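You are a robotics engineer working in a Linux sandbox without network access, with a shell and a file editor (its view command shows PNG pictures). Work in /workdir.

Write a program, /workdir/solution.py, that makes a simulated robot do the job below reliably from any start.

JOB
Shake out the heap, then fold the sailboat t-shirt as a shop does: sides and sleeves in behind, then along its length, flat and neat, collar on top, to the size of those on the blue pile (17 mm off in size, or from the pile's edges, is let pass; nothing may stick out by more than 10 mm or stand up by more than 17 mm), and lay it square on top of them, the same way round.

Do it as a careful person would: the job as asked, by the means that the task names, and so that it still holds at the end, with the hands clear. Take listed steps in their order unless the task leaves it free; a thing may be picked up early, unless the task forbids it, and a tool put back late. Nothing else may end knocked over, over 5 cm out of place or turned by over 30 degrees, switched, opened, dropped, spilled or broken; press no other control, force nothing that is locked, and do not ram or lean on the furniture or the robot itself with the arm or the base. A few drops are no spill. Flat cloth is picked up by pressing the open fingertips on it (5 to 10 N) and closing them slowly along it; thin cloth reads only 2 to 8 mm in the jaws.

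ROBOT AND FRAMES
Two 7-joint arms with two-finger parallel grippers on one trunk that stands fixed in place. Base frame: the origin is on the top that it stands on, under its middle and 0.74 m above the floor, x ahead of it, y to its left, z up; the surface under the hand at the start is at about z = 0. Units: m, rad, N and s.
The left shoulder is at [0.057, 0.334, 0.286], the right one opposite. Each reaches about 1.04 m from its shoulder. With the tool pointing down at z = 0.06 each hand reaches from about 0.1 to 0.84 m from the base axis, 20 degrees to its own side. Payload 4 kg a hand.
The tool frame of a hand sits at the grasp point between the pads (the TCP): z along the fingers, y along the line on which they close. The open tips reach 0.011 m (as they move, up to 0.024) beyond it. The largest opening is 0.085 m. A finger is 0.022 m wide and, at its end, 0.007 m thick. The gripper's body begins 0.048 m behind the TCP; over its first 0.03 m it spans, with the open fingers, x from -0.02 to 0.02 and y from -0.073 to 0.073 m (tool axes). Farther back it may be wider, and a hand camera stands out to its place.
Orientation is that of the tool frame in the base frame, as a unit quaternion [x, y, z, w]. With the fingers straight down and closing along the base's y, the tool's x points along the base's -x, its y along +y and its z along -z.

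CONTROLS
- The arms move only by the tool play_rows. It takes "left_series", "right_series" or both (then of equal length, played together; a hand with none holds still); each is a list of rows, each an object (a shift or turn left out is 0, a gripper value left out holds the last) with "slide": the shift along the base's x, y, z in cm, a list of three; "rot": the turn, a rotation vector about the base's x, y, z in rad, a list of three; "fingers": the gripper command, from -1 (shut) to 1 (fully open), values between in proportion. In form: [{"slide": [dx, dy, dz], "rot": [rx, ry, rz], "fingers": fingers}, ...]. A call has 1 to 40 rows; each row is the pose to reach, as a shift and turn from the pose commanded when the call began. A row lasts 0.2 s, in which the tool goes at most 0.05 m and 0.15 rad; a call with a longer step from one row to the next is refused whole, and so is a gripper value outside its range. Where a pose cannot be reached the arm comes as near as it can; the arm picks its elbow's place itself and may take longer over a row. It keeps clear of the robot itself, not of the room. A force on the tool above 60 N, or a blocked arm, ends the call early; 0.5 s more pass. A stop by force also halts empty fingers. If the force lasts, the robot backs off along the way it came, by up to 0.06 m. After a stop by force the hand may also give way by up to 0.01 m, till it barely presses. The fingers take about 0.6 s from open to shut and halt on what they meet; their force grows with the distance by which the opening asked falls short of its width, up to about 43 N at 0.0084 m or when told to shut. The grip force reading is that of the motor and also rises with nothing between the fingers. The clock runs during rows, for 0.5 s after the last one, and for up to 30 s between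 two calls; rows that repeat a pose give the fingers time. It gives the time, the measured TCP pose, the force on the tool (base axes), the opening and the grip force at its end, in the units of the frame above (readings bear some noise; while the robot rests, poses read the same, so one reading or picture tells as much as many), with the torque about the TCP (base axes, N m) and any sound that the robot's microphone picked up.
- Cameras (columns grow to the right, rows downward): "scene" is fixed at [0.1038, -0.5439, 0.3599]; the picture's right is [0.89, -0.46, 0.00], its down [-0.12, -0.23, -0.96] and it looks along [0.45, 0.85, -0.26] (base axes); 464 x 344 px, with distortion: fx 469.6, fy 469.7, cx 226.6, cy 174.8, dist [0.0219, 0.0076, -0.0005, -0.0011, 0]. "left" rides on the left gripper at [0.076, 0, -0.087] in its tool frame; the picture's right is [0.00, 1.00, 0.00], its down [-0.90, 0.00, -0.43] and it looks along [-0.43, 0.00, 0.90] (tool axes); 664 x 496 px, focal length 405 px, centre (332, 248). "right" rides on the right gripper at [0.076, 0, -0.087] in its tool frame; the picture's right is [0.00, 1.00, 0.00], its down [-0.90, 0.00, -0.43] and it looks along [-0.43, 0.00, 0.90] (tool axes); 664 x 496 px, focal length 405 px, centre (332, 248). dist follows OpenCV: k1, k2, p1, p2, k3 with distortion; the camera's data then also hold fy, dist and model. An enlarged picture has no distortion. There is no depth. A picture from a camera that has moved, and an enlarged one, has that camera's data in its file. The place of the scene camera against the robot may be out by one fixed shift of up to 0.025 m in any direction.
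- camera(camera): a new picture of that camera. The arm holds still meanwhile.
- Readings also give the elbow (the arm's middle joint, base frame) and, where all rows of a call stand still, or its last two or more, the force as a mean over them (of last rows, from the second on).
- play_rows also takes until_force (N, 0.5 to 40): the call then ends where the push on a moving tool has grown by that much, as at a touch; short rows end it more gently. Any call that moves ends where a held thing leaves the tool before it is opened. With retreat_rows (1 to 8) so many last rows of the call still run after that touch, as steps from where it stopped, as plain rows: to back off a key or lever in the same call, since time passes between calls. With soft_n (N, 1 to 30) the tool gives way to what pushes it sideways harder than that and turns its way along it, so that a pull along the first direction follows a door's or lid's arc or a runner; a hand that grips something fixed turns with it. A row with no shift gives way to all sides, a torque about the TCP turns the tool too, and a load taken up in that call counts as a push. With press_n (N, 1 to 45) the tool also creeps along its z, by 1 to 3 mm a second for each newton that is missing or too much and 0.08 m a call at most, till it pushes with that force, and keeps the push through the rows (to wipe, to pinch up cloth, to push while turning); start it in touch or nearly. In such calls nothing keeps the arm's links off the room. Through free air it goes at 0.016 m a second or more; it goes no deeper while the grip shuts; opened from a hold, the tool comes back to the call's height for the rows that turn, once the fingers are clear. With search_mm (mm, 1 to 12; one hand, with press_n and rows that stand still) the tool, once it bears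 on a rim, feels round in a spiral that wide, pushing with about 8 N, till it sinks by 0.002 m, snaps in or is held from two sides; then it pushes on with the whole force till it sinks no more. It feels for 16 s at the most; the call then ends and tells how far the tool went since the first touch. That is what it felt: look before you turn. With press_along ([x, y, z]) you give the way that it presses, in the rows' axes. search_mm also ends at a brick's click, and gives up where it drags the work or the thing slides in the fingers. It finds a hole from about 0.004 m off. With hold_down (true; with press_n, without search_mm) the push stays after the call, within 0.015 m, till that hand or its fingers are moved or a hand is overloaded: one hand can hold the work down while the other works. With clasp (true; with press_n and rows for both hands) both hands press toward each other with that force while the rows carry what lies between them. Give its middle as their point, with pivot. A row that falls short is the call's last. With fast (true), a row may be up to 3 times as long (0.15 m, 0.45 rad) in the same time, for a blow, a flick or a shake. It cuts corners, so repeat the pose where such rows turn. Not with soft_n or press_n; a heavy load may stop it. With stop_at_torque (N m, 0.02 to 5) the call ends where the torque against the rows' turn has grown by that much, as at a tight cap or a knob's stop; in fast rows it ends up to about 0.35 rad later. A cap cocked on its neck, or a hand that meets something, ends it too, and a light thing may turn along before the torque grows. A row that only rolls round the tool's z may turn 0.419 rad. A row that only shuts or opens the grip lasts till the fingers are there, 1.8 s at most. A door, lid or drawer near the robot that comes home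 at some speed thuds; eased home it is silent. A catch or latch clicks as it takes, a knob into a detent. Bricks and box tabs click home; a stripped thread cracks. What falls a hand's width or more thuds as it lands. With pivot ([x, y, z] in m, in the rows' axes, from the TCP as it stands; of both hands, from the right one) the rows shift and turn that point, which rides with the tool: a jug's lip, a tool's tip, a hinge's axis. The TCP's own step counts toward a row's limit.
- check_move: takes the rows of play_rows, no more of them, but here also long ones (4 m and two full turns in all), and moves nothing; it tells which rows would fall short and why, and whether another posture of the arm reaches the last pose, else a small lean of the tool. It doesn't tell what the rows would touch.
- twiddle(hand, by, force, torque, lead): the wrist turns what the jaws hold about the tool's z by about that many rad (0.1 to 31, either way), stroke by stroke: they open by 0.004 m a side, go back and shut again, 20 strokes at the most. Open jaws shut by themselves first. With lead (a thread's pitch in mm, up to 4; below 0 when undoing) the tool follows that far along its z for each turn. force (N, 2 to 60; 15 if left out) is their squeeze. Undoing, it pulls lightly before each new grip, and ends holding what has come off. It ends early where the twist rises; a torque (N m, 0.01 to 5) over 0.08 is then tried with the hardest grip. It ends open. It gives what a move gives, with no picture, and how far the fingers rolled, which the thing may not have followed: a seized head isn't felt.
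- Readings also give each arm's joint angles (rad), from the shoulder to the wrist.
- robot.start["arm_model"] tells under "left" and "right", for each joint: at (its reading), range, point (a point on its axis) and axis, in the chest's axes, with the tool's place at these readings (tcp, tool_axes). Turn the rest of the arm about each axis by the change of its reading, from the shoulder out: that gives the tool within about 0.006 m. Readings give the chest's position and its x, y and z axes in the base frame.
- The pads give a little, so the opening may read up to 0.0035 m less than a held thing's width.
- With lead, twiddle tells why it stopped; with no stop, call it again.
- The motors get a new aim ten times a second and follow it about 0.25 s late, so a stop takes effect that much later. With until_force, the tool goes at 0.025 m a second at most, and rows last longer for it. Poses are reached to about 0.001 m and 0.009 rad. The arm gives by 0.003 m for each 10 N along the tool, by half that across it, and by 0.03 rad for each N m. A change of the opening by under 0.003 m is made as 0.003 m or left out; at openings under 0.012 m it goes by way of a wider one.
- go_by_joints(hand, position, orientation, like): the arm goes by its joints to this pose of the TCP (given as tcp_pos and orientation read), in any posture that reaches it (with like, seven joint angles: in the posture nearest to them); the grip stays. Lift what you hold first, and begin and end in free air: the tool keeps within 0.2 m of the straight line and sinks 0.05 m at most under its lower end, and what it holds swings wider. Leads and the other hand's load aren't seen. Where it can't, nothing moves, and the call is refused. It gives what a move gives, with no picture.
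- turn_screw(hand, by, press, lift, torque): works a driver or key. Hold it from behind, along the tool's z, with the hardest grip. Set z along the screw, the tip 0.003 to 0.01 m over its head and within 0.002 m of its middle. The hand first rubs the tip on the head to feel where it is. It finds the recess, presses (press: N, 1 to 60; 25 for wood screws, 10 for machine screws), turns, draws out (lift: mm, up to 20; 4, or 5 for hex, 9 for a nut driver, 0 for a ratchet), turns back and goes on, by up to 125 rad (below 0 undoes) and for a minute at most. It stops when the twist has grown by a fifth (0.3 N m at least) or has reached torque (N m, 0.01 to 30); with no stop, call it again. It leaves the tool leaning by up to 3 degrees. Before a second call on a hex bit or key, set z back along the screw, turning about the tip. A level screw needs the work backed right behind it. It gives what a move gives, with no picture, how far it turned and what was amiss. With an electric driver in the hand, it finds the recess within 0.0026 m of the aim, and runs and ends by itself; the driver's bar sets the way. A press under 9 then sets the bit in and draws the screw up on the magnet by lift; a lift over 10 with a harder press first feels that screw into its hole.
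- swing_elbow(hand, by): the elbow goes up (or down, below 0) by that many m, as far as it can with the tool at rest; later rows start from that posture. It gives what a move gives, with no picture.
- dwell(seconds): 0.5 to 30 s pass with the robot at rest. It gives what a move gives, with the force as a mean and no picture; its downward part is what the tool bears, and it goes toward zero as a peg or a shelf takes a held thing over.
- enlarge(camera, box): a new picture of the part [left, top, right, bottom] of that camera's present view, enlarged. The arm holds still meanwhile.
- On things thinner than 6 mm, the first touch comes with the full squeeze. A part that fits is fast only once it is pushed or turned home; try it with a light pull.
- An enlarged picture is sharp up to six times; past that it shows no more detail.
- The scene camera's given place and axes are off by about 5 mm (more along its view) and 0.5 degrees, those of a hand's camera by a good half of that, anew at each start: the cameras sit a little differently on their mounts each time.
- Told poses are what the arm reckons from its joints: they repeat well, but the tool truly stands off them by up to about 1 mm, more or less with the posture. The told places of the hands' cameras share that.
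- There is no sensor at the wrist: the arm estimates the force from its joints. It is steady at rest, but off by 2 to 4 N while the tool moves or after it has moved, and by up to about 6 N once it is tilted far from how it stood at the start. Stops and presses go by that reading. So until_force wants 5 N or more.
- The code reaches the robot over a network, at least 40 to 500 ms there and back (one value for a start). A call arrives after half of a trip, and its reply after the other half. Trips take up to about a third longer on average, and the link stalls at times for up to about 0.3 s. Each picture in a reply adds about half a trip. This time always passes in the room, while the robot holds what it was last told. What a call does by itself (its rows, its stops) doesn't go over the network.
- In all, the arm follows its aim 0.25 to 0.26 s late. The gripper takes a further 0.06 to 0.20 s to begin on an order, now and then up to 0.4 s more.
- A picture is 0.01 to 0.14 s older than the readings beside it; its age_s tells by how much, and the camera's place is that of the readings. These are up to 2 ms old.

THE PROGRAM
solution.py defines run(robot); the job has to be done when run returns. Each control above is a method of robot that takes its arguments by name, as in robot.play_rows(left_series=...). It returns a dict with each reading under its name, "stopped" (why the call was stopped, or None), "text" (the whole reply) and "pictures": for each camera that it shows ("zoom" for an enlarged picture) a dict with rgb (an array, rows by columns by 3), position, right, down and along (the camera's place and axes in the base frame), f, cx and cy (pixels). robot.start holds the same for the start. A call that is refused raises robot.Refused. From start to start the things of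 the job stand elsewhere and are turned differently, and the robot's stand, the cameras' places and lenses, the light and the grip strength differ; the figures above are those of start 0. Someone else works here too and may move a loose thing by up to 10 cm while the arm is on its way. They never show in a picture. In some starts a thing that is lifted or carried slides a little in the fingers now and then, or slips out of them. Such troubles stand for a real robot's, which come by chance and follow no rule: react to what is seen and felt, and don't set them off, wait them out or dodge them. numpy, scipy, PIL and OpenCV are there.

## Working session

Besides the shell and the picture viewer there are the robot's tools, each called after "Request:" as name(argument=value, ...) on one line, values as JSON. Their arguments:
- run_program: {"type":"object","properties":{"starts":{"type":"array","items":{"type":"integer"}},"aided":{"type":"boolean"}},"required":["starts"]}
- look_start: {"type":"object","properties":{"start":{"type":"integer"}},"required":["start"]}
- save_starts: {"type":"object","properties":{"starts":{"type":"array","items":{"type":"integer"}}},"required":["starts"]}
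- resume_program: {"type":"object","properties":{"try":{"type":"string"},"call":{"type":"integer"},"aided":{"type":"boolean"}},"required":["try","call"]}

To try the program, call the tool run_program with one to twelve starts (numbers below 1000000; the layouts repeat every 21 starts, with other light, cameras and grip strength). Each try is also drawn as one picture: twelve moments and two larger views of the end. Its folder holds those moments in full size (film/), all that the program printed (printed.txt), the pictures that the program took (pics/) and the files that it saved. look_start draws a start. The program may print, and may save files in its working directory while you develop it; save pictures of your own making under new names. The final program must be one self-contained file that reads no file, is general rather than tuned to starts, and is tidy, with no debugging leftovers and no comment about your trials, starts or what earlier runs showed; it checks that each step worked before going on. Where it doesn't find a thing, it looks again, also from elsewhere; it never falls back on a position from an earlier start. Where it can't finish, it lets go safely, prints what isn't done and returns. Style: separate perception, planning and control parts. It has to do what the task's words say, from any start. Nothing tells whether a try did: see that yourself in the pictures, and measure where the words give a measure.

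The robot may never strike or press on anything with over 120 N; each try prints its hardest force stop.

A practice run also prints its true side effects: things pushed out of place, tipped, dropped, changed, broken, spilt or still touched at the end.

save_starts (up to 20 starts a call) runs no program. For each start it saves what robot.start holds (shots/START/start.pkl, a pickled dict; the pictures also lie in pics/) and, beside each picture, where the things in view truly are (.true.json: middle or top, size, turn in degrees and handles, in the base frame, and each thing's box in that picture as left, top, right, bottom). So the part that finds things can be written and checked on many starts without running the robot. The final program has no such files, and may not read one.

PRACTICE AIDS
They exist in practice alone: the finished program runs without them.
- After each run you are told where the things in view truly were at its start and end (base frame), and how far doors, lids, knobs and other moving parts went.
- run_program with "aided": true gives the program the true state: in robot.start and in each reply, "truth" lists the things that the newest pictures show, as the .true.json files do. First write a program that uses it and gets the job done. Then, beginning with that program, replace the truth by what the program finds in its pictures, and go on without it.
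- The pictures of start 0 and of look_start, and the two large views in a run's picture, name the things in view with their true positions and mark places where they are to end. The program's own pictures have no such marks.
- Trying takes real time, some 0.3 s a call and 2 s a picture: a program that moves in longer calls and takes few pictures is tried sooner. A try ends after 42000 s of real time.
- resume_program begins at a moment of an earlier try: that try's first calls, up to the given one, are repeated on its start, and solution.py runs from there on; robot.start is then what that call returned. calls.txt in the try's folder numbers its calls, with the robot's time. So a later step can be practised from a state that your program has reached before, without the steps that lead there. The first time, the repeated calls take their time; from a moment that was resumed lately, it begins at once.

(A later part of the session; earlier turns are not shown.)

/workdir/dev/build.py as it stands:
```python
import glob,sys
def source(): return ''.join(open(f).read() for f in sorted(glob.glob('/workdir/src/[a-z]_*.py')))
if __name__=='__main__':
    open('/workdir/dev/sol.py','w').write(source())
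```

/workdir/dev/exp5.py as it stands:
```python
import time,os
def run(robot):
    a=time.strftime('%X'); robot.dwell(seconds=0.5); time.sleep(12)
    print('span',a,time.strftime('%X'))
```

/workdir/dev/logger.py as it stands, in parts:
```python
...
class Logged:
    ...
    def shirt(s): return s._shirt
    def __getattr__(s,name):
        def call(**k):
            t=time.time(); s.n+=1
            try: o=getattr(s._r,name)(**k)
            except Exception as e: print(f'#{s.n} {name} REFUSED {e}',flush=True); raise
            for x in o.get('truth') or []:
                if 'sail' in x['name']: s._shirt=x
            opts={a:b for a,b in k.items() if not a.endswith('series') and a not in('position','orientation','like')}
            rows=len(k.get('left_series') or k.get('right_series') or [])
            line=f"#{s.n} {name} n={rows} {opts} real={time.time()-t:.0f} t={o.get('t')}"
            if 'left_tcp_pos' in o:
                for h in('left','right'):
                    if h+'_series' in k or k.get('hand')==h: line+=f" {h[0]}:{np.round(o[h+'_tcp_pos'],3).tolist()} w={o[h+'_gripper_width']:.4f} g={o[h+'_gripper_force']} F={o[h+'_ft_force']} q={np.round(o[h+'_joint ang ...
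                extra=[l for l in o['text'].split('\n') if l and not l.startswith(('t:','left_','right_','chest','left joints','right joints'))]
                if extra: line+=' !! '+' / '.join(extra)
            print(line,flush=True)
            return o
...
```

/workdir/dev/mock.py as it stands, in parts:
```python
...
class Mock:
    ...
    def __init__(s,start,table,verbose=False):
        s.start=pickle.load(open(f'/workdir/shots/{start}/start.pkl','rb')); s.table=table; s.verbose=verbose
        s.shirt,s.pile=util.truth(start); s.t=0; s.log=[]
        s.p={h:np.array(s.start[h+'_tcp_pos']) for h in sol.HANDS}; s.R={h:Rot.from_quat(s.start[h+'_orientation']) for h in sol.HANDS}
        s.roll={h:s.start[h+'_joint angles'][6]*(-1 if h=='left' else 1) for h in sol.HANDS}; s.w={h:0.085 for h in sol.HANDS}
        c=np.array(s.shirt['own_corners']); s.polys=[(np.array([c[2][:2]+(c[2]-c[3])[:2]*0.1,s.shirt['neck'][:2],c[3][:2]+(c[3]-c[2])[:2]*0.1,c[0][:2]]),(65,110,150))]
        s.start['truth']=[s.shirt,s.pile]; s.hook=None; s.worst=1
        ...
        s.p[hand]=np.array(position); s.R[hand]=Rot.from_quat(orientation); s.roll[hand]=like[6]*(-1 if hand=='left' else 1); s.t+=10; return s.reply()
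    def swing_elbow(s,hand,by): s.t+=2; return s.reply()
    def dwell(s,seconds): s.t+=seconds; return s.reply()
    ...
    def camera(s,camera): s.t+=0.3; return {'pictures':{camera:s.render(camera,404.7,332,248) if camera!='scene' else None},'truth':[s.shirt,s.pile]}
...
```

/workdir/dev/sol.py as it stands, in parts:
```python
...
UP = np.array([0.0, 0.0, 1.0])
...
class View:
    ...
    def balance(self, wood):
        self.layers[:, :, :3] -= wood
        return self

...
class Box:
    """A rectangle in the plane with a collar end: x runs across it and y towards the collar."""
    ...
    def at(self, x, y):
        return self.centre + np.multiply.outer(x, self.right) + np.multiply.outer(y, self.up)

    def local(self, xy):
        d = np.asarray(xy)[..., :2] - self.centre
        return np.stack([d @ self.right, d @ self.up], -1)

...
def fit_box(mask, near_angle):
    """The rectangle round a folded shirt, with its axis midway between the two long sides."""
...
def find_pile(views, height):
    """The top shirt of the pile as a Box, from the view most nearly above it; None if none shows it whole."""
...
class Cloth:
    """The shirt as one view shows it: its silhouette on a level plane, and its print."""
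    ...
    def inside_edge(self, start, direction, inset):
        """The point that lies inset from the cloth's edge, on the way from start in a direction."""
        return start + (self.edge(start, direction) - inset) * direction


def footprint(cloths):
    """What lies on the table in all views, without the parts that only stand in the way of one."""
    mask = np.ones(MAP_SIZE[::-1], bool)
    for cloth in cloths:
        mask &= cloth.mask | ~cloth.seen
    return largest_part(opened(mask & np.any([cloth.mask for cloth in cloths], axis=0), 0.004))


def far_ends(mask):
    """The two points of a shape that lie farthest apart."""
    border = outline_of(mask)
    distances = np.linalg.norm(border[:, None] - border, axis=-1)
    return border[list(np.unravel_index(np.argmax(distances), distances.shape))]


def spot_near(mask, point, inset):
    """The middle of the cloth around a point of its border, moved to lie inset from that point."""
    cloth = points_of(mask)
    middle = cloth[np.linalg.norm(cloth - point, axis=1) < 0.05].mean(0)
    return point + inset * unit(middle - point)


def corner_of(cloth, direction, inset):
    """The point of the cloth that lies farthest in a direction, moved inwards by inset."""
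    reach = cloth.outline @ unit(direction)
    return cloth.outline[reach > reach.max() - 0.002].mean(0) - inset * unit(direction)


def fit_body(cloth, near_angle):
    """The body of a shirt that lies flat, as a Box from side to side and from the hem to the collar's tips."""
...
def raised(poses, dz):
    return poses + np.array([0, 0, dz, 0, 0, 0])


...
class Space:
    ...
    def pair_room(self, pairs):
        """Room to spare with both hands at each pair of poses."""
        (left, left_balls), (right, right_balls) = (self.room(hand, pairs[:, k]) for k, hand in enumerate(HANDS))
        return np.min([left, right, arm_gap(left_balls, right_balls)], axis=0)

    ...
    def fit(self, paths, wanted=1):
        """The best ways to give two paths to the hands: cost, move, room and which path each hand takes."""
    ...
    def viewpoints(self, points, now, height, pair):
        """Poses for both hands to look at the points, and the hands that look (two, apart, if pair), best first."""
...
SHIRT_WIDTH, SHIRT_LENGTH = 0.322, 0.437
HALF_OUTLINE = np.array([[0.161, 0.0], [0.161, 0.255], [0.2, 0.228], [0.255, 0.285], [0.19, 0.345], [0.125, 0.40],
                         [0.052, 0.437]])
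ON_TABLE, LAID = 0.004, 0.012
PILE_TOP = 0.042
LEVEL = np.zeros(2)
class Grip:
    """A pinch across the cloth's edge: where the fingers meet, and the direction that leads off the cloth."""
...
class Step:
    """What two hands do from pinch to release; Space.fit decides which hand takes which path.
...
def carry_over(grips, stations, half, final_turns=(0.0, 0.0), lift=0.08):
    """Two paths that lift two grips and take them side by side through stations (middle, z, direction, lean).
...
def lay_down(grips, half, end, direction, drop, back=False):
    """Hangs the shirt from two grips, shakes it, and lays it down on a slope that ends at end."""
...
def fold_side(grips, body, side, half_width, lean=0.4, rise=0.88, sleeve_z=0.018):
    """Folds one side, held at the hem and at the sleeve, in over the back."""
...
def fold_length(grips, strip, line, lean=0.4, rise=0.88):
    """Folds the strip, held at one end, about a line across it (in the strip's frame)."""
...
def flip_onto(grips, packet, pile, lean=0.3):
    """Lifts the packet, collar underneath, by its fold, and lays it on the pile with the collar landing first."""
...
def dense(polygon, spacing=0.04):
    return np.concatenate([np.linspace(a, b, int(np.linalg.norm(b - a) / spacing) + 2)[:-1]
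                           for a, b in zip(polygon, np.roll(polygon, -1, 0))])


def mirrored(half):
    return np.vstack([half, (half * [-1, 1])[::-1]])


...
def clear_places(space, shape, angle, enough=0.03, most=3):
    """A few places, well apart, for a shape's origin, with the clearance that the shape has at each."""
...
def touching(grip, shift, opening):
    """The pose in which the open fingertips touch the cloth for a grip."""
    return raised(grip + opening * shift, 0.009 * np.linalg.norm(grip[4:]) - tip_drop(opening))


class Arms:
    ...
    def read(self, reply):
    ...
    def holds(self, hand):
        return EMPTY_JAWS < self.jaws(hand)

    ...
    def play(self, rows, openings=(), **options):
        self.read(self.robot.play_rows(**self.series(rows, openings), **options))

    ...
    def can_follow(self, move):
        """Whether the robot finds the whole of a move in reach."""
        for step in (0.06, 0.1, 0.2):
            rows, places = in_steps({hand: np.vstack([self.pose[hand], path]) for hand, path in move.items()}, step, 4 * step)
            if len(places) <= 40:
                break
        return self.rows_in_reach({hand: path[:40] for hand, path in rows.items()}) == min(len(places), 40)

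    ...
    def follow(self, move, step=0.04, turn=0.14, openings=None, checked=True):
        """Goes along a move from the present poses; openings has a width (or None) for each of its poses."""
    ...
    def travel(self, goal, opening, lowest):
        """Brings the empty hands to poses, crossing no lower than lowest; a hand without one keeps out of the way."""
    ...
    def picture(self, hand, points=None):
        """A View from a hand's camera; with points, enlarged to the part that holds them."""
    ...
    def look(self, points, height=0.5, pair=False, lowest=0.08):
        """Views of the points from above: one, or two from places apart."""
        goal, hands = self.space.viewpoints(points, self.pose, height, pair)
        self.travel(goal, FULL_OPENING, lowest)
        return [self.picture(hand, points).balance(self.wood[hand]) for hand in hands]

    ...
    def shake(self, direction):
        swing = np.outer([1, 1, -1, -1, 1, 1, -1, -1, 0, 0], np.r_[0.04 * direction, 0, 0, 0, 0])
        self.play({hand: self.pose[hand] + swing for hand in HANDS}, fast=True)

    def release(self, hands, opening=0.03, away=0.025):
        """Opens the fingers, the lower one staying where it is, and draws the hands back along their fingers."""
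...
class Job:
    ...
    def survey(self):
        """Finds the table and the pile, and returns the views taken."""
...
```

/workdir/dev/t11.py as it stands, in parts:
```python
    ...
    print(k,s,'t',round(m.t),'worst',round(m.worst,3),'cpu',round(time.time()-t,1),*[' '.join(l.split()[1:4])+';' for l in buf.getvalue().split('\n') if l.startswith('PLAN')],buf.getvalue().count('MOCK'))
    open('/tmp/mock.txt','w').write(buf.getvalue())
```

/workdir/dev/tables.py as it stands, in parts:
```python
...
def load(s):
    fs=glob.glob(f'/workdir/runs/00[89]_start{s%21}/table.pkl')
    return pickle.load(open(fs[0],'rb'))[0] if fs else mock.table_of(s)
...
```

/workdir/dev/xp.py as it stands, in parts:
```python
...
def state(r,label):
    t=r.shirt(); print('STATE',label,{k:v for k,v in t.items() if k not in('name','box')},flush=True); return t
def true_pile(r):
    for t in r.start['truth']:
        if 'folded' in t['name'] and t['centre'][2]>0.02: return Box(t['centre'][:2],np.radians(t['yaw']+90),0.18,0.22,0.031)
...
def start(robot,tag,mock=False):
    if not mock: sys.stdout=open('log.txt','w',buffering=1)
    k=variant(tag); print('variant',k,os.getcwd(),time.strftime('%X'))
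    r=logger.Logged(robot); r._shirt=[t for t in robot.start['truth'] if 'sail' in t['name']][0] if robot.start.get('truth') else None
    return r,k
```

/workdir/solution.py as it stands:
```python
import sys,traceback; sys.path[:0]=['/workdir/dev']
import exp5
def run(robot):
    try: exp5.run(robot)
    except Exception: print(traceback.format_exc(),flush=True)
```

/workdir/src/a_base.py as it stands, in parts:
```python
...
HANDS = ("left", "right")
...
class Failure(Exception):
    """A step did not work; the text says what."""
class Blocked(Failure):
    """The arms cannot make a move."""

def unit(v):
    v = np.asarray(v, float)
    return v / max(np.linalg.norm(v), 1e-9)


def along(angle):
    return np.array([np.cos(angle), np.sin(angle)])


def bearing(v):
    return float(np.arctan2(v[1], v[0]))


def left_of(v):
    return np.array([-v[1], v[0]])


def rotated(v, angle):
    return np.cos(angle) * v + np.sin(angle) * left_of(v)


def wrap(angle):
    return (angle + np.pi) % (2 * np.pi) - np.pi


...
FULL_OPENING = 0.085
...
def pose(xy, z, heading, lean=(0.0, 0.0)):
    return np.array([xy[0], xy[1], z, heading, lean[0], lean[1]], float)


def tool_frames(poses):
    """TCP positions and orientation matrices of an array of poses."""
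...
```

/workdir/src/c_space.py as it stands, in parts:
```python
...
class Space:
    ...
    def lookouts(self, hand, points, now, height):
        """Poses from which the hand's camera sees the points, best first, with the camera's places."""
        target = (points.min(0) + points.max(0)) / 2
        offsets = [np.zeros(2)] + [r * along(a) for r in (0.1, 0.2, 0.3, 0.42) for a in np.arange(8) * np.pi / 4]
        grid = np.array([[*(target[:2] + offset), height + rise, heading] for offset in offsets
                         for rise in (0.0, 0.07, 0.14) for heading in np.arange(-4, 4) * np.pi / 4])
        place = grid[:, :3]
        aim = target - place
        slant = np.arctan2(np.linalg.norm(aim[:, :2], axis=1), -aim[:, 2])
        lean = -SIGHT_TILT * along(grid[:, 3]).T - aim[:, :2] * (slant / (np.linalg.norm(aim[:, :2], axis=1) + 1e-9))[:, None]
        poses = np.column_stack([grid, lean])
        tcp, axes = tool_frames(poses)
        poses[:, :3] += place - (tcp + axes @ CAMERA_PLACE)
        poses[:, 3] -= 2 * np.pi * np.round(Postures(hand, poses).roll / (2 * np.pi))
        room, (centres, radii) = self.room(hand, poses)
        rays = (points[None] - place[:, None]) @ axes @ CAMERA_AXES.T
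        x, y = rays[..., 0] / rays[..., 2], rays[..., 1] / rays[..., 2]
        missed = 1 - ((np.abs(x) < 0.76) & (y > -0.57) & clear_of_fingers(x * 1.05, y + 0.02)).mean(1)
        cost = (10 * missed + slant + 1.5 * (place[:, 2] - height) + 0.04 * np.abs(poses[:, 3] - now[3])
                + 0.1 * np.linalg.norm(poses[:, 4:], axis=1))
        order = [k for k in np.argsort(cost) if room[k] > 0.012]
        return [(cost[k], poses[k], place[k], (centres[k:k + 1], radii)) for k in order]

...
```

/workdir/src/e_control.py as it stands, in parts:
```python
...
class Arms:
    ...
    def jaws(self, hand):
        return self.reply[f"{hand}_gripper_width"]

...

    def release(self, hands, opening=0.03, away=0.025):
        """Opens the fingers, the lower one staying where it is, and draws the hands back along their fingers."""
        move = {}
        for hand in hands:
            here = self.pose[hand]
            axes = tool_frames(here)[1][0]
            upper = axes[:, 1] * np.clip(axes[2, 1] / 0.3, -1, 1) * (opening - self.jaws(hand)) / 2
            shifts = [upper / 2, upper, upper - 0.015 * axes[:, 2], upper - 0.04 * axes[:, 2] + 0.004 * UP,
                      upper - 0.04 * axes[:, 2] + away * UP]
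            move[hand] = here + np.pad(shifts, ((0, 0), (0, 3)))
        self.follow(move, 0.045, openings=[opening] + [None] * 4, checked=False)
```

```bash
cd /workdir && cat >> src/d_plan.py <<'EOF'


def on_shirt(body, x, y):
    return body.at(x, y - body.length / 2)


def hem_lay(grips, body):
    """Lays the shirt, held at the hem, face down on a site; the first grip is on the left as seen from its back."""
    return lay_down(grips, 0.153, on_shirt(body, 0.0, 0.008), -body.up, 0.44)


def folding_cost(space, body):
    """How awkward it is for the arms to lay the shirt on a site, fold it there and take it to the pile."""
    def grips(x, y, direction, skew, *rest):
        return [Grip(on_shirt(body, side * x, y), rotated(direction, side * skew), *rest) for side in (1, -1)]

    packet = Box(on_shirt(body, 0.0, 0.323), body.angle, space.pile.width, space.pile.length)
    plans = [[path[8:] for path in hem_lay(grips(0.153, 0.008, -body.up, 0.0), body).paths],
             fold_length(grips(0.066, 0.024, -body.up, 0.37), body, -0.008).paths,
             flip_onto(grips(0.066, 0.22, -body.up, 0.2, LAID, 0.3), packet, space.pile).paths]
    for side in (1, -1):
        held = [Grip(on_shirt(body, side * x, y), side * body.right) for x, y in ((0.137, 0.013), (0.227, 0.285))]
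        plans.append(fold_side(held, body, side, 0.0915).paths)
    return sum(space.fit(paths)[0][0] for paths in plans)


def choose_site(space):
    """Where the shirt is to lie for folding, as a Box."""
    shape = dense(mirrored(HALF_OUTLINE)) - [0.0, SHIRT_LENGTH / 2]
    sites = [(room, Box(place, angle, SHIRT_WIDTH, SHIRT_LENGTH)) for angle in np.radians(np.arange(0, 360, 10))
             for place, room in clear_places(space, shape, angle)]
    sites.sort(key=lambda site: -site[0])
    return min(sites[:40], key=lambda site: folding_cost(space, site[1]) + 1000 * max(0.0, 0.025 - site[0]))[1]


def hem_grips(corners, print_way):
    """Grips on the two corners of the hem, first the one on the left of the way that the print will face."""
    corners = sorted(corners, key=lambda corner: -corner @ left_of(print_way))
    across = unit(corners[0] - corners[1])
    return [Grip(corner, rotated(side * across, np.pi / 2)) for corner, side in zip(corners, (1, -1))]


def choose_first_lay(space, grips, face_up, body, back=False):
    """The step that shakes the heap out, and the Box round where the shirt then lies."""
    shape = dense(mirrored(np.array([[0.18, -0.27], [0.17, -0.08], [0.22, -0.04], [0.22, 0.02]])))
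    now = bearing(grips[0].place - grips[1].place) - np.pi / 2
    options = []
    for angle in now + np.radians(np.arange(-150, 151, 15)):
        way = along(angle)
        for end, room in clear_places(space, shape, angle, most=2):
            step = lay_down(grips, 0.195, end, way, 0.30, back)
            corners = [end - 0.235 * way + side * 0.15 * left_of(way) for side in (1, -1)]
            following = hem_lay(hem_grips(corners, way if face_up else -way), body)
            cost = space.fit(step.paths)[0][0] + space.fit(following.paths)[0][0] + 500 * max(0.0, 0.02 - room)
            options.append((cost + 0.3 * abs(angle - now), step, Box(end - 0.12 * way, angle, 0.46, 0.36)))
    return min(options, key=lambda option: option[0])
EOF
python - <<'EOF'
p='/workdir/src/f_job.py'; s=open(p).read()
s+='''
    def look_at(self, area, height=0.48, z=0.004, pair=False, lowest=0.08):
        """The shirt as seen from above an area (a Box)."""
        points = np.pad(area.corners(), ((0, 0), (0, 1)))
        cloths = [Cloth(view, self.table, self.space.pile, z) for view in self.arms.look(points, height, pair, lowest)]
        return cloths if pair else cloths[0]

    def approach(self, step, lowest):
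        """Brings the open hands above a step's grips; gives the move from there on, and the pinch."""
        options = self.space.fit(step.paths, 3)
        options = [option for option in options if option[0] < options[0][0] + 10]
        for _, move, _, order in options + options[:1]:
            pinch = {}
            for hand, path in move.items():
                grip = step.grips[order[hand]]
                lean = abs(path[0, 4:] @ grip.outward)
                shift = np.r_[grip.outward * np.cos(lean) * (1.0 if step.sweep else 0.1), np.sin(lean), 0, 0, 0] / 2
                pinch[hand] = path[0], shift
            above = {hand: raised(touching(*grip, step.opening), 0.045) for hand, grip in pinch.items()}
            try:
                self.arms.travel(above, step.opening, lowest)
            except Blocked:
                continue
            if self.arms.can_follow(move):
                return move, pinch
        raise Blocked("the arms cannot make the move")

    def perform(self, step, lowest=0.08):
        """Pinches the cloth, follows the step's paths and lets go."""
        arms = self.arms
        move, pinch = self.approach(step, lowest)
        arms.pinch(pinch, step.opening)
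        if not all(arms.holds(hand) for hand in HANDS):
            arms.release(HANDS)
            raise Missed("a hand caught no cloth")
        done = 1
        if step.shake:
            arms.follow({hand: path[1:step.shake + 1] for hand, path in move.items()}, step.pace)
            arms.shake(left_of(unit(arms.pose["left"][:2] - arms.pose["right"][:2])))
            done = step.shake + 1
        arms.follow({hand: path[done:] for hand, path in move.items()}, step.pace)
        arms.release(HANDS, 0.04 if step.shake else 0.028)
'''
open(p,'w').write(s)
p='/workdir/src/a_base.py'; s=open(p).read()
s=s.replace('''def unit(v):''','''class Missed(Failure):
    """A pinch caught nothing, so the cloth lies much as before."""


def unit(v):''')
open(p,'w').write(s)
EOF
cd dev && python build.py && cat > exp6.py <<'EOF'
from xp import *
import sol
#        first lay, second, sleeve ray if tucked, side lean, finish, carry lean
V=[dict(a='up',b='hem',ray=50,sl=0.4,p=1,cl=0.3),dict(a='down',b='hem',ray=50,sl=0.4,p=1,cl=0.3),dict(a='up',b='hem',ray=50,sl=0.6,p=1,cl=0.7),
   dict(a='back',b='hem',ray=40,sl=0.4,p=1,cl=0.3),dict(a='back',b='sh',ray=50,sl=0.4,p=1,cl=0.7),dict(a='up',b='hem',ray=60,sl=0.2,p=2,cl=0.3),
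   dict(a='down',b='hem',ray=40,sl=0.6,p=2,cl=0.3),dict(a='up',b='hem',ray=50,sl=0.4,p=3,cl=0.3),dict(a='back',b='hem',ray=50,sl=0.6,p=2,cl=0.7),
   dict(a='down',b='hem',ray=58,sl=0.3,p=1,cl=0.7),dict(a='back',b='sh',ray=50,sl=0.4,p=1,cl=0.3),dict(a='up',b='hem',ray=50,sl=0.4,p=1,cl=0.5)]
class X(Job):
    def see(s,area,label,height=0.48,z=0.004,stereo=False):
        if not stereo: c=s.look_at(area,height,z); state(s.r,label); return c
        a=s.arms; pts=np.pad(area.corners(),((0,0),(0,1))); goal,hands=s.space.viewpoints(pts,a.pose,height,False); h=hands[0]
        a.travel(goal,FULL_OPENING,0.12); v=a.picture(h,pts).balance(a.wood[h]); state(s.r,label)
        try:
            opts=[{**goal,h:goal[h]+np.r_[0.08*along(goal[h][3]+q),0,0,0,0]} for q in (np.pi/2,-np.pi/2,0,np.pi)]
            g=max(opts,key=lambda g:min(0.012,s.space.pair_room(np.array([[g[k] for k in HANDS]]))[0])); a.follow({h:g[h][None]}); a.picture(h,pts); print('STEREO',label,s.r.n)
        except Failure as e: print('no stereo',e)
        return Cloth(v,s.table,s.space.pile if z<0.03 else None,z)
    def do(s,make,label,area,lowest=0.08,c=None,z=0.004):
        for k in range(2):
            st=make(c); f=s.space.fit(st.paths)[0]; print('PLAN',label,round(f[0],2),round(f[2],3),{h:(p[0],round(np.abs(p[:,4:]).max(),2)) for h,p in f[1].items()})
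            try: return s.perform(st,lowest)
            except Missed as e: print('MISSED',label); c=s.see(area,'missed',z=z)
        raise Failure('missed twice')
def run(robot,mock=None):
    r,k=start(robot,'e6',mock is not None); k=(k if mock is None else mock)%12; v=V[k]; print('V',v)
    job=X(r); job.r=r; a=job.arms; sp=job.space
    views=job.survey(); tp=true_pile(r); pile=sp.pile=find_pile(views,0.031) or tp; print('PILE',pile.centre-tp.centre,wrap(pile.angle-tp.angle),pile.width,pile.length)
    site=choose_site(sp); print('SITE',site.centre,site.angle); job.site=site; r.job=job; r.v=v
    t=state(r,'start'); heap=Box(t['centre'][:2],0,0.28,0.28)
    cl=job.look_at(heap,0.42,pair=True,lowest=0.14); m=footprint(cl); ends=far_ends(m)
    if np.linalg.norm(ends[0]-t['own_corners'][2][:2])>0.1: ends=ends[::-1]
    ang=bearing(ends[1]-ends[0])-np.radians(-56)
    grips=[Grip(spot_near(m,e,0.018),along(ang+np.radians(q))) for e,q in zip(ends,(42,-95))]
    print('HEAP',[(g.place-c[:2]) for g,c in zip(grips,t['own_corners'][2:])],wrap(ang-bearing(np.subtract(t['own_corners'][3],t['own_corners'][2]))+np.arctan2(-0.161,0.125)))
    up=v['a']!='down'
    cost,st,area=choose_first_lay(sp,grips[::-1] if up else grips,up,site,v['a']=='back'); st.opening=0.055; print('FIRST',cost,area.centre,area.angle); job.area=area
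    job.do(lambda c:st,'first',area,0.14); c=job.see(area,'lay1')
    def second(c):
        g=[corner_of(c,-area.up+s*area.right,0.008) for s in(1,-1)]; print('hem',g)
        if v['b']=='hem': st=hem_lay(hem_grips(g,area.up if up else -area.up),site)
        else:
            fr=Box((g[0]+g[1])/2,bearing(left_of(g[0]-g[1])),0,0)
            gr=[Grip(c.inside_edge(fr.at(s*0.105,0.06),fr.up,0.012),rotated(fr.up,-s*0.4)) for s in(1,-1)]
            st=lay_down(gr,0.112,on_shirt(site,0,0.39),site.up,0.41)
        st.opening=0.04; return st
    job.do(second,'second',area,c=c)
    view=Box(site.centre,site.angle,0.56,0.48); c=job.see(view,'flat'); body=fit_body(c,site.angle); print('BODY',site.local(body.centre),wrap(body.angle-site.angle),body.width,body.length)
    for n,s in enumerate((-1,1)):
        def side(c):
            out=s*body.right; y=c.inside_edge(on_shirt(body,s*0.13,0.06),-body.up,0.013)
            x=min(abs(body.local(c.inside_edge(y-0.03*out,out,0))[0]),body.width/2)-0.024
            hem=Grip(body.at(s*x,body.local(y)[1]),out); tip=corner_of(c,out,0.028); flat=abs(body.local(tip)[0])>0.205
            d=out*np.cos(np.radians(v['ray']))+body.up*np.sin(np.radians(v['ray']))
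            sl=Grip(tip,out) if flat else Grip(c.inside_edge(on_shirt(body,s*0.11,0.28),d,0.024),d)
            print('SIDE',s,flat,body.local(np.array([hem.place,sl.place]))+[0,body.length/2])
            return fold_side([hem,sl],body,s,0.0915,v['sl'],0.88,0.016+0.006*n)
        job.do(side,'side',view,c=c)
        c=job.see(view,'side') if n==0 else job.see(Box(site.centre,site.angle,0.26,0.48),'strip',0.4,0.008,True)
    strip=fit_box(c.mask,body.angle); print('STRIP',body.local(strip.centre),wrap(strip.angle-body.angle),strip.width,strip.length)
    e=-1 if v['p']==1 else 1; h=-strip.length/2
    def endgrips(c): return [Grip(c.inside_edge(strip.at(s*(strip.width/2-0.025),0),e*strip.up,0.024),rotated(e*strip.up,-e*s*0.37),0.008) for s in(-e,e)]
    O=LEVEL; U=pile.up; top=PILE_TOP
    if v['p']==3:
        g=endgrips(c); ym=np.mean([strip.local(x.place)[1] for x in g])-h; tip=strip.length-ym; hemat=pile.at(0,0.11-0.025); endp=pile.at(0,0.112-tip)
        r1=(ym+0.025-tip-0.01)/2+0.0; r2=ym-r1
        stn=[(hemat+0.03*U,top+ym+0.04,-U,O),(hemat+0.03*U,top+ym+0.01,-U,O),(hemat-0.5*r1*U,top+ym-0.5*r1,-U,O),(hemat-r1*U,top+r2-0.005,-U,O)]
        stn+=[(hemat-r1*U+q*(endp-hemat+r1*U),top+0.024+(1-q)*(0.9*r2-0.024),-U,0.4*q*U) for q in(0.25,0.5,0.75,1)]
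        job.do(lambda c:Step(g,carry_over(g,stn,strip.width/2-0.025,[0.37,-0.37]),0.04,True,0.035),'slay',view)
    else:
        job.do(lambda c:fold_length(endgrips(c),strip,h+(0.211 if e<0 else 0.208)),'length',view,c=c)
        area=Box(strip.at(0,-e*0.11),strip.angle,0.27,0.32); c=job.see(area,'packet',0.34,0.012,True); r.camera(camera='scene')
        pk=fit_box(c.mask,strip.angle+(np.pi if e>0 else 0)); print('PACKET',strip.local(pk.centre),wrap(pk.angle-strip.angle),pk.width,pk.length)
        def carry(c):
            g=[Grip(c.inside_edge(pk.at(s*(pk.width/2-0.025),0),-pk.up,0.010),rotated(-pk.up,s*0.2),0.008,v['cl']) for s in(1,-1)]
            if v['p']==1: return flip_onto(g,pk,pile,v['cl'])
            y=np.mean([pk.local(x.place)[1] for x in g]); end=pile.at(0,y)
            stn=[(pile.at(0,0.17),0.085,-U,0.3*-U),(pile.at(0,0.05),0.085,-U,0.3*-U),(end+0.03*U,top+0.025,-U,0.3*-U),(end,top+0.016,-U,0.3*-U)]
            return Step(g,carry_over(g,stn,pk.width/2-0.025,[0.2,-0.2],0.035),0.05,False,0.03)
        job.do(carry,'carry',area,c=c,z=0.012)
    c=job.see(Box(pile.centre,pile.angle,0.28,0.32),'final',0.36,0.055,True); r.camera(camera='scene')
    if k%2==0:
        for y in(0.035,-0.07):
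            f=sp.fit([np.array([pose(pile.at(s*0.055,y),z,pile.angle+np.pi/2) for z in(0.10,0.062)]) for s in(1,-1)])[0][1]
            a.travel({h:p[0] for h,p in f.items()},0.02,0.12); a.follow({h:p[1:] for h,p in f.items()}); a.play({h:np.tile(a.pose[h],(3,1)) for h in f},press_n=10.0); a.follow({h:p[:1] for h,p in f.items()})
        job.see(Box(pile.centre,pile.angle,0.28,0.32),'patted',0.36,0.055,True)
    print('done',time.strftime('%X'))
EOF
python - <<'EOF'
p='mock.py'; s=open(p).read()
s=s.replace("    def swing_elbow","""    def check_move(s,left_series=None,right_series=None):
        assert all(len(r)<=40 for r in(left_series,right_series) if r); s.t+=0.25; return {'text':'every row is in reach','stopped':None}
    def swing_elbow""")
open(p,'w').write(s)
EOF
cat > t16.py <<'EOF'
import sys,io,contextlib,traceback,mock,exp6,sol,tables,time,numpy as np
from sol import *
def clipx(P,lo,hi): return np.c_[P[:,0].clip(lo,hi),P[:,1]]
def hook(k):
    n=[0]
    def h(s,w0):
        if w0['left']<0.001 and s.w['left']>0.01:
            job=JOB[0]; i=min(n[0],5); n[0]+=1; v=exp6.V[k]; SH=mirrored(HALF_OUTLINE)
            if v['a']=='down': SH=clipx(SH,-0.215,0.215)
            strip=clipx(SH,-0.092,0.092); pk=np.c_[strip[:,0],strip[:,1].clip(0.208,1)]
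            if v['p']==2: pk[:,1]=0.42-pk[:,1]
            put=lambda P:on_shirt(job.site,*P.T)
            P=[job.area.at(*np.array([[0.16,-0.12],[0.2,0.13],[-0.2,0.13],[-0.16,-0.12]]).T),put(SH),put(clipx(SH,-0.092,1)),put(strip),put(pk),job.space.pile.corners()][i]
            s.polys=[(P,(65,110,150))]
    return h
JOB=[None]; init=exp6.X.__init__
def spy(s,r): JOB[0]=s; init(s,r)
exp6.X.__init__=spy
for arg in sys.argv[1:]:
    s,k=map(int,arg.split(':')); m=mock.Mock(s,tables.load(s),True); m.hook=hook(k)
    c=np.array(m.shirt['own_corners'])[:,:2]; u=unit(c[2]-c[3]); mid=(c[2]+c[3])/2
    m.polys=[(np.array([c[2]+0.012*u,mid+0.09*left_of(u),c[3]-0.022*u,mid-0.09*left_of(u)]),(65,110,150))]
    buf=io.StringIO(); t=time.time()
    try:
        with contextlib.redirect_stdout(buf): exp6.run(m,k)
    except Exception: print(traceback.format_exc()[-400:])
    L=buf.getvalue().split('\n')
    print(s,k,'t',round(m.t),'worst',round(m.worst,3),'cpu',round(time.time()-t,1),*[l for l in L if l.startswith(('SITE','FIRST'))],*[' '.join(l.split()[1:4])+';' for l in L if l.startswith('PLAN')],buf.getvalue().count('MOCK'),flush=True)
    open('/tmp/mock.txt','w').write(buf.getvalue())
EOF
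(python t16.py 12:0 12:1 12:4 12:5 12:7 18:0 18:1 18:4  > /tmp/o1 &  python t16.py 18:6 18:7 17:0 17:1 17:4 17:8 3:0 3:9 > /tmp/o2; wait); cat /tmp/o1 /tmp/o2
```

```text
12 0 t 156 worst -0.04 cpu 15.3 SITE [ 0.35 -0.13] 4.014257279586958 FIRST 3.09364510094913 [ 0.453 -0.13 ] -1.5983696724428051 first 0.75 0.02; second 2.04 0.008; side 0.38 0.031; side 0.14 0.023; length 1.31 0.012; carry 2.49 0.012; 3
12 1 t 135 worst -0.04 cpu 15.5 SITE [ 0.35 -0.13] 4.014257279586958 FIRST 3.5361950247571894 [ 0.407 -0.12 ] 1.543222981146988 first 0.79 0.023; second 2.43 0.008; side 0.76 0.014; side 0.53 0.02; length 1.31 0.012; carry 3.41 0.011; 3
12 4 t 159 worst -0.018 cpu 15.8 SITE [ 0.35 -0.13] 4.014257279586958 FIRST 3.1773080159592824 [ 0.453 -0.13 ] -1.5983696724428051 first 0.84 0.02; second 20.08 -0.01; side 0.38 0.031; side 0.14 0.023; length 1.31 0.012; carry 19.06 -0.011; 13
12 5 t 138 worst -0.081 cpu 15.3 SITE [ 0.35 -0.13] 4.014257279586958 FIRST 3.09364510094913 [ 0.453 -0.13 ] -1.5983696724428051 first 0.75 0.02; second 2.04 0.008; side 0.12 0.019; side 0.13 0.023; length 0.4 0.012; carry 75.14 -0.08; 9
12 7 t 122 worst -0.077 cpu 14.5 SITE [ 0.35 -0.13] 4.014257279586958 FIRST 3.09364510094913 [ 0.453 -0.13 ] -1.5983696724428051 first 0.75 0.02; second 2.04 0.008; side 0.38 0.031; side 0.14 0.023; slay 58.57 -0.08; 8
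18 0 t 146 worst -0.0 cpu 13.6 SITE [ 0.41 -0.11] 1.7453292519943295 FIRST 2.4574212444759604 [ 0.372 -0.08 ] -1.5037639253003772 first 1.0 0.012; second 1.15 0.012; side 0.45 0.013; side 0.5 0.015; length 1.58 0.012; carry 2.8 0.013; 0
18 1 t 127 worst 0.003 cpu 14.8 SITE [ 0.41 -0.11] 1.7453292519943295 FIRST 3.1205233230843166 [ 0.391 -0.12 ] 0.8524305648919681 first 0.36 0.022; second 2.69 0.012; side 0.24 0.011; side 0.56 0.013; length 1.58 0.012; carry 2.8 0.013; 0
18 4 t 147 worst -0.038 cpu 14.8 SITE [ 0.41 -0.11] 1.7453292519943295 FIRST 2.5310212444759603 [ 0.372 -0.08 ] -1.5037639253003772 first 1.07 0.012; second 2.19 0.026; side 0.45 0.013; side 0.5 0.015; length 1.58 0.012; carry 64.77 -0.037; 21
18 6 t 150 worst -0.025 cpu 14.4 SITE [ 0.41 -0.11] 1.7453292519943295 FIRST 3.1205233230843166 [ 0.391 -0.12 ] 0.8524305648919681 first 0.36 0.022; second 2.69 0.012; side 0.47 0.012; side 2.08 0.017; length 1.53 0.01; carry 2.34 0.016; 3
18 7 t 113 worst -0.0 cpu 13.6 SITE [ 0.41 -0.11] 1.7453292519943295 FIRST 2.4574212444759604 [ 0.372 -0.08 ] -1.5037639253003772 first 1.0 0.012; second 1.15 0.012; side 0.45 0.013; side 0.5 0.015; slay 2.13 0.016; 0
17 0 t 166 worst -0.058 cpu 16.4 SITE [0.4  0.17] 4.71238898038469 FIRST 5.351705866744831 [0.387 0.11 ] -4.736734336978256 first 4.33 0.013; second 0.87 0.018; side 0.85 0.016; side 0.62 0.016; length 1.55 0.01; carry 2.59 0.014; 15
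17 1 t 146 worst -0.058 cpu 15.7 SITE [0.4  0.17] 4.71238898038469 FIRST 7.255892581599048 [0.403 0.15 ] -1.5951416833884622 first 6.03 0.013; second 2.49 0.007; side 0.85 0.016; side 0.67 0.016; length 1.55 0.01; carry 2.59 0.014; 15
17 4 t 167 worst -0.058 cpu 16.2 SITE [0.4  0.17] 4.71238898038469 FIRST 5.105305866744831 [0.387 0.11 ] -4.736734336978256 first 4.08 0.013; second 2.37 0.016; side 0.85 0.016; side 0.62 0.016; length 1.55 0.01; carry 7.98 0.004; 15
17 8 t 167 worst -0.038 cpu 16.4 SITE [0.4  0.17] 4.71238898038469 FIRST 5.105305866744831 [0.387 0.11 ] -4.736734336978256 first 4.08 0.013; second 0.87 0.018; side 1.41 0.019; side 0.78 0.016; length 1.55 0.012; carry 4.16 0.011; 12
3 0 t 148 worst -0.012 cpu 15.1 SITE [ 0.44 -0.13] 1.5707963267948966 FIRST 1.9115660790049946 [ 0.387 -0.124] -2.0645344539948134 first 0.53 0.018; second 1.22 0.013; side 0.82 0.01; side 0.5 0.013; length 1.72 0.012; carry 12.32 -0.003; 1
3 9 t 130 worst -0.012 cpu 13.6 SITE [ 0.44 -0.13] 1.5707963267948966 FIRST 1.666341847948869 [ 0.353 -0.116] 1.0770581995949802 first 0.37 0.016; second 1.14 0.013; side 0.52 0.014; side 0.4 0.019; length 1.72 0.012; carry 18.54 -0.012; 2
```

```bash
cd /workdir/dev && python - <<'EOF'
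p='exp6.py'; s=open(p).read()
s=s.replace("if v['p']==1: return flip_onto(g,pk,pile,v['cl'])","if v['p']==1: return min((flip_onto(g,pk,pile,l) for l in(v['cl'],0.3,0.0)),key=lambda st:max(4.5,sp.fit(st.paths)[0][0]))")
open(p,'w').write(s)
EOF
for a in 12:0 17:0 3:9 18:6; do python t16.py $a; grep -B1 MOCK /tmp/mock.txt | cut -c1-170 | head -8; done
```

```text
12 0 t 156 worst -0.04 cpu 15.3 SITE [ 0.35 -0.13] 4.014257279586958 FIRST 3.09364510094913 [ 0.453 -0.13 ] -1.5983696724428051 first 0.75 0.02; second 2.04 0.008; side 0.38 0.031; side 0.14 0.023; length 1.31 0.012; carry 2.49 0.012; 3
#86 check_move n=14 {} real=0 t=None
  MOCK tight -0.015 11 {'left': (array([ 0.3 , -0.08,  0.12]), np.float64(-0.015)), 'right': (array([ 0.41, -0.19,  0.11]), np.float64(0.121))}
  MOCK tight -0.04 12 {'left': (array([ 0.3 , -0.08,  0.1 ]), np.float64(-0.04)), 'right': (array([ 0.41, -0.17,  0.1 ]), np.float64(0.13))}
  MOCK tight -0.022 13 {'left': (array([ 0.3 , -0.08,  0.08]), np.float64(-0.022)), 'right': (array([ 0.41, -0.17,  0.08]), np.float64(0.137))}
17 0 t 166 worst -0.058 cpu 16.1 SITE [0.4  0.17] 4.71238898038469 FIRST 5.351705866744831 [0.387 0.11 ] -4.736734336978256 first 4.33 0.013; second 0.87 0.018; side 0.85 0.016; side 0.62 0.016; length 1.55 0.01; carry 2.59 0.014; 15
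#1 check_move n=12 {} real=0 t=None
  MOCK tight -0.034 0 {'left': (array([ 0.45, -0.02,  0.38]), np.float64(0.06)), 'right': (array([ 0.29, -0.36,  0.28]), np.float64(-0.034))}
  MOCK tight -0.03 1 {'left': (array([ 0.45, -0.  ,  0.39]), np.float64(0.061)), 'right': (array([ 0.29, -0.36,  0.28]), np.float64(-0.03))}
  MOCK tight -0.029 2 {'left': (array([0.44, 0.02, 0.39]), np.float64(0.062)), 'right': (array([ 0.29, -0.36,  0.28]), np.float64(-0.029))}
  MOCK tight -0.03 3 {'left': (array([0.44, 0.04, 0.4 ]), np.float64(0.062)), 'right': (array([ 0.29, -0.36,  0.28]), np.float64(-0.03))}
  MOCK tight -0.03 4 {'left': (array([0.43, 0.05, 0.41]), np.float64(0.061)), 'right': (array([ 0.29, -0.37,  0.28]), np.float64(-0.03))}
  MOCK tight -0.03 5 {'left': (array([0.43, 0.07, 0.42]), np.float64(0.06)), 'right': (array([ 0.29, -0.37,  0.28]), np.float64(-0.03))}
  MOCK tight -0.03 6 {'left': (array([0.42, 0.09, 0.42]), np.float64(0.058)), 'right': (array([ 0.29, -0.37,  0.29]), np.float64(-0.03))}
3 9 t 130 worst -0.0 cpu 13.6 SITE [ 0.44 -0.13] 1.5707963267948966 FIRST 1.666341847948869 [ 0.353 -0.116] 1.0770581995949802 first 0.37 0.016; second 1.14 0.013; side 0.52 0.014; side 0.4 0.019; length 1.72 0.012; carry 4.94 0.006; 0
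18 6 t 150 worst -0.025 cpu 14.4 SITE [ 0.41 -0.11] 1.7453292519943295 FIRST 3.1205233230843166 [ 0.391 -0.12 ] 0.8524305648919681 first 0.36 0.022; second 2.69 0.012; side 0.47 0.012; side 2.08 0.017; length 1.53 0.01; carry 2.34 0.016; 3
#77 play_rows n=18 {} real=0 t=101.0 l:[0.369, -0.317, 0.046] w=0.0050 g=10 F=[0, 0, 0] q=[1.3, 1.1, 0.0, 0.9, 0.4, 1.0, 1.2] e=[0.17, -0.03, 0.46] r:[0.513, -0.304, 0.04
  MOCK tight -0.012 3 {'left': (array([ 0.36, -0.32,  0.09]), np.float64(0.046)), 'right': (array([ 0.52, -0.31,  0.09]), np.float64(0.142))}
  MOCK tight -0.019 4 {'left': (array([ 0.36, -0.32,  0.11]), np.float64(0.043)), 'right': (array([ 0.52, -0.31,  0.11]), np.float64(0.135))}
--
#79 check_move n=12 {} real=0 t=None
  MOCK tight -0.025 0 {'left': (array([ 0.36, -0.32,  0.14]), np.float64(0.037)), 'right': (array([ 0.52, -0.31,  0.14]), np.float64(0.125))}
```

```bash
cd /workdir/dev && head -1 ../runs/010_start57/log.txt; python - <<'EOF'
p='/workdir/src/e_control.py'; s=open(p).read()
a=s.index('    def release(self')
s=s[:a]+'''    def release(self, opening=0.03):
        """Opens the fingers, the lower one staying where it is, and draws the hands back along their fingers."""
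        rows = {}
        for hand in HANDS:
            here = self.pose[hand]
            axes = tool_frames(here)[1][0]
            upper = axes[:, 1] * np.clip(axes[2, 1] / 0.3, -1, 1) * (opening - self.jaws(hand)) / 2
            shifts = [upper / 2, upper, upper - 0.012 * axes[:, 2], upper - 0.03 * axes[:, 2] + 0.004 * UP,
                      upper - 0.03 * axes[:, 2] + 0.025 * UP]
            rows[hand] = here + np.pad(shifts, ((0, 0), (0, 3)))
        self.play(rows, [opening])
'''
open(p,'w').write(s)
p='/workdir/src/f_job.py'; s=open(p).read()
s=s.replace("arms.release(HANDS)","arms.release()").replace("arms.release(HANDS, ","arms.release(")
open(p,'w').write(s)
EOF
python build.py; python t16.py 18:5 12:2; grep -v "^#" /tmp/mock.txt | cut -c1-200 | grep -v STATE
```

```text
variant 11 /workdir/runs/010_start57 09:26:29
18 5 t 131 worst -0.022 cpu 14.1 SITE [ 0.41 -0.11] 1.7453292519943295 FIRST 2.4574212444759604 [ 0.372 -0.08 ] -1.5037639253003772 first 1.0 0.012; second 1.15 0.012; side 0.41 0.015; side 0.32 0.021; length 1.53 0.01; carry 2.34 0.016; 2
12 2 t 159 worst -0.0 cpu 15.7 SITE [ 0.35 -0.13] 4.014257279586958 FIRST 3.09364510094913 [ 0.453 -0.13 ] -1.5983696724428051 first 0.75 0.02; second 2.04 0.008; side 1.03 0.028; side 0.15 0.023; length 1.31 0.012; carry 3.06 0.011; 0
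variant 21 /workdir/dev 11:34:22
V {'a': 'up', 'b': 'hem', 'ray': 50, 'sl': 0.6, 'p': 1, 'cl': 0.7}
PILE [0.    0.001] -0.001070189984727854 0.18315015379839922 0.222822349026632
SITE [ 0.35 -0.13] 4.014257279586958
HEAP [array([ 0.004, -0.01 ]), array([0.001, 0.001])] 0.08627513125067265
FIRST 3.09364510094913 [ 0.453 -0.13 ] -1.5983696724428051
PLAN first 0.75 0.02 {'left': (array([ 0.605,  0.041,  0.004, -0.928,  0.   ,  0.   ]), np.float64(0.2)), 'right': (array([ 0.697, -0.129,  0.004, -0.178,  0.   ,  0.   ]), np.float64(0.4))}
hem [array([ 0.303, -0.014]), array([ 0.609, -0.021])]
PLAN second 2.04 0.008 {'left': (array([ 0.609, -0.021,  0.004, -3.167,  0.   ,  0.   ]), np.float64(0.14)), 'right': (array([ 0.303, -0.014,  0.004, -0.025,  0.   ,  0.   ]), np.float64(0.2))}
BODY [-0.  0.] 0.0009791632884974533 0.32388316277416396 0.43992046459227085
SIDE -1 True [[-0.138  0.013]
 [-0.224  0.286]]
PLAN side 1.03 0.028 {'left': (array([ 0.589, -0.06 ,  0.004,  0.874,  0.   ,  0.   ]), np.float64(0.39)), 'right': (array([ 0.479, -0.325,  0.004,  0.874,  0.   ,  0.   ]), np.float64(0.46))}
SIDE 1 True [[0.118 0.073]
 [0.225 0.286]]
PLAN side 0.15 0.023 {'left': (array([ 0.354,  0.058,  0.004, -2.268,  0.   ,  0.   ]), np.float64(0.46)), 'right': (array([ 0.135, -0.036,  0.004,  0.874,  0.024,  0.029]), np.float64(0.46))}
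STEREO strip 69
STRIP [ 0. -0.] -0.0005564063918042095 0.18599298609339288 0.4363067874984639
PLAN length 1.31 0.012 {'left': (array([ 0.422,  0.061,  0.008, -0.328, -0.178,  0.06 ]), np.float64(0.26)), 'right': (array([ 0.527, -0.025,  0.008, -1.068,  0.018, -0.033]), np.float64(0.31))}
STEREO packet 84
PACKET [0.    0.104] -0.0003954916040749268 0.18410878695943567 0.22797466709489916
PLAN carry 3.06 0.011 {'left': (array([ 0.299, -0.087,  0.008,  2.643,  0.236,  0.669]), np.float64(0.67)), 'right': (array([ 0.401, -0.173,  0.008,  2.243,  0.548,  0.436]), np.float64(0.55))}
STEREO final 102
STEREO patted 123
done 11:34:38
```

```bash
cd /workdir/dev && python - <<'EOF'
p='/workdir/src/c_space.py'; s=open(p).read()
s=s.replace("for rise in (0.0, 0.07, 0.14) for heading in np.arange(-4, 4) * np.pi / 4])","for rise in (0.0, 0.06, 0.12, 0.18) for heading in np.arange(-6, 6) * np.pi / 6])")
s=s.replace("cost = (10 * missed + slant","cost = (10 * missed + (missed > 0) + slant")
open(p,'w').write(s)
p='/workdir/src/f_job.py'; s=open(p).read()
a=s.index('    def look_at'); b=s.index('    def approach')
s=s[:a]+'''    def look_at(self, outline, height=0.48, z=0.004, pair=False, lowest=0.08):
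        """The shirt as seen from above the outline within which it should lie."""
        points = np.pad(dense(outline, 0.12), ((0, 0), (0, 1)))
        cloths = [Cloth(view, self.table, self.space.pile, z) for view in self.arms.look(points, height, pair, lowest)]
        return cloths if pair else cloths[0]

'''+s[b:]
open(p,'w').write(s)
p='exp6.py'; s=open(p).read()
s=s.replace("if not stereo: c=s.look_at(area,height,z); state(s.r,label); return c","if not stereo: c=s.look_at(area.corners() if isinstance(area,Box) else area,height,z); state(s.r,label); print('WHOLE',c.whole); return c")
s=s.replace("job.look_at(heap,","job.look_at(heap.corners(),")
s=s.replace("view=Box(site.centre,site.angle,0.56,0.48);","view=on_shirt(site,*mirrored(np.array([[0.19,-0.025],[0.285,0.28],[0.2,0.39],[0.06,0.47]])).T);")
s=s.replace("k=(k if mock is None else mock)%12;","k=STARTS.index(int(os.getcwd().split('start')[-1])) if mock is None else mock;")
s=s.replace("class X(Job):","STARTS=[12,33,54,75,18,39,60,81,17,38,59,3]\nclass X(Job):")
open(p,'w').write(s)
EOF
python build.py; S=(12 12 12 12 18 18 18 18 17 17 17 3); f(){ for k in "$@"; do python t16.py ${S[$k]}:$k; done; }; (f 0 1 2 3 4 5 >/tmp/o1 & f 6 7 8 9 10 11 > /tmp/o2; wait); cat /tmp/o1 /tmp/o2 | sed -E 's/SITE.*FIRST [0-9.]+//';  python t16.py 12:2; grep "WHOLE\|SIDE" /tmp/mock.txt
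```

```text
12 0 t 158 worst -0.04 cpu 17.9  [ 0.453 -0.13 ] -1.5983696724428051 first 0.75 0.02; second 2.04 0.008; side 0.38 0.031; side 0.14 0.023; length 1.31 0.012; carry 2.51 0.012; 3
12 1 t 138 worst -0.039 cpu 17.4  [ 0.407 -0.12 ] 1.543222981146988 first 0.79 0.023; second 2.43 0.008; side 0.76 0.015; side 0.53 0.02; length 1.31 0.012; carry 4.13 0.012; 3
12 2 t 159 worst -0.0 cpu 16.1  [ 0.453 -0.13 ] -1.5983696724428051 first 0.75 0.02; second 2.04 0.008; side 1.03 0.028; side 0.14 0.023; length 1.31 0.012; carry 2.13 0.015; 0
12 3 t 139 worst -0.04 cpu 15.7  [ 0.453 -0.13 ] -1.5983696724428051 first 0.84 0.02; second 2.04 0.008; side 0.38 0.031; side 0.14 0.023; length 1.31 0.012; carry 2.51 0.012; 3
18 4 t 151 worst 0.002 cpu 14.5  [ 0.372 -0.08 ] -1.5037639253003772 first 1.07 0.012; second 2.19 0.026; side 0.26 0.017; side 0.51 0.012; length 1.46 0.011; carry 1.52 0.014; 0
18 5 t 134 worst -0.022 cpu 13.9  [ 0.372 -0.08 ] -1.5037639253003772 first 1.0 0.012; second 1.15 0.012; side 0.26 0.014; side 0.28 0.013; length 1.53 0.01; carry 2.34 0.016; 2
18 6 t 151 worst -0.022 cpu 16.8  [ 0.391 -0.12 ] 0.8524305648919681 first 0.36 0.022; second 2.69 0.012; side 0.3 0.017; side 1.12 0.014; length 1.53 0.01; carry 2.34 0.016; 2
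18 7 t 117 worst -0.0 cpu 15.4  [ 0.372 -0.08 ] -1.5037639253003772 first 1.0 0.012; second 1.15 0.012; side 0.26 0.017; side 0.51 0.012; slay 2.13 0.016; 0
17 8 t 167 worst -0.038 cpu 17.5  [0.387 0.11 ] -4.736734336978256 first 4.08 0.013; second 0.87 0.018; side 1.41 0.019; side 0.78 0.016; length 1.55 0.012; carry 4.16 0.011; 12
17 9 t 148 worst -0.038 cpu 15.6  [0.403 0.15 ] -1.5951416833884622 first 6.03 0.013; second 2.49 0.007; side 0.44 0.017; side 0.66 0.016; length 1.55 0.01; carry 5.35 0.004; 14
17 10 t 165 worst -0.038 cpu 16.6  [0.387 0.11 ] -4.736734336978256 first 4.08 0.013; second 2.37 0.016; side 0.85 0.016; side 0.62 0.016; length 1.55 0.01; carry 2.59 0.014; 14
3 11 t 133 worst -0.01 cpu 14.2  [ 0.387 -0.124] -2.0645344539948134 first 0.53 0.018; second 1.22 0.013; side 0.4 0.013; side 1.03 0.014; length 1.72 0.012; carry 4.99 0.006; 1
12 2 t 159 worst -0.0 cpu 15.1 SITE [ 0.35 -0.13] 4.014257279586958 FIRST 3.09364510094913 [ 0.453 -0.13 ] -1.5983696724428051 first 0.75 0.02; second 2.04 0.008; side 1.03 0.028; side 0.14 0.023; length 1.31 0.012; carry 2.13 0.015; 0
WHOLE True
WHOLE True
SIDE -1 True [[-0.138  0.013]
WHOLE True
SIDE 1 True [[0.138 0.012]
```

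```bash
cd /workdir/dev && python - <<'EOF'
p='logger.py'; s=open(p).read()
s=s.replace("            print(line,flush=True)","            if name=='check_move' and 'every row' not in o['text']: line+=' !! '+o['text']\n            print(line,flush=True)")
open(p,'w').write(s)
EOF
cd .. && sed -i 's/exp5/exp6/g' solution.py && rm -rf /tmp/var
```

```text
(no output)
```

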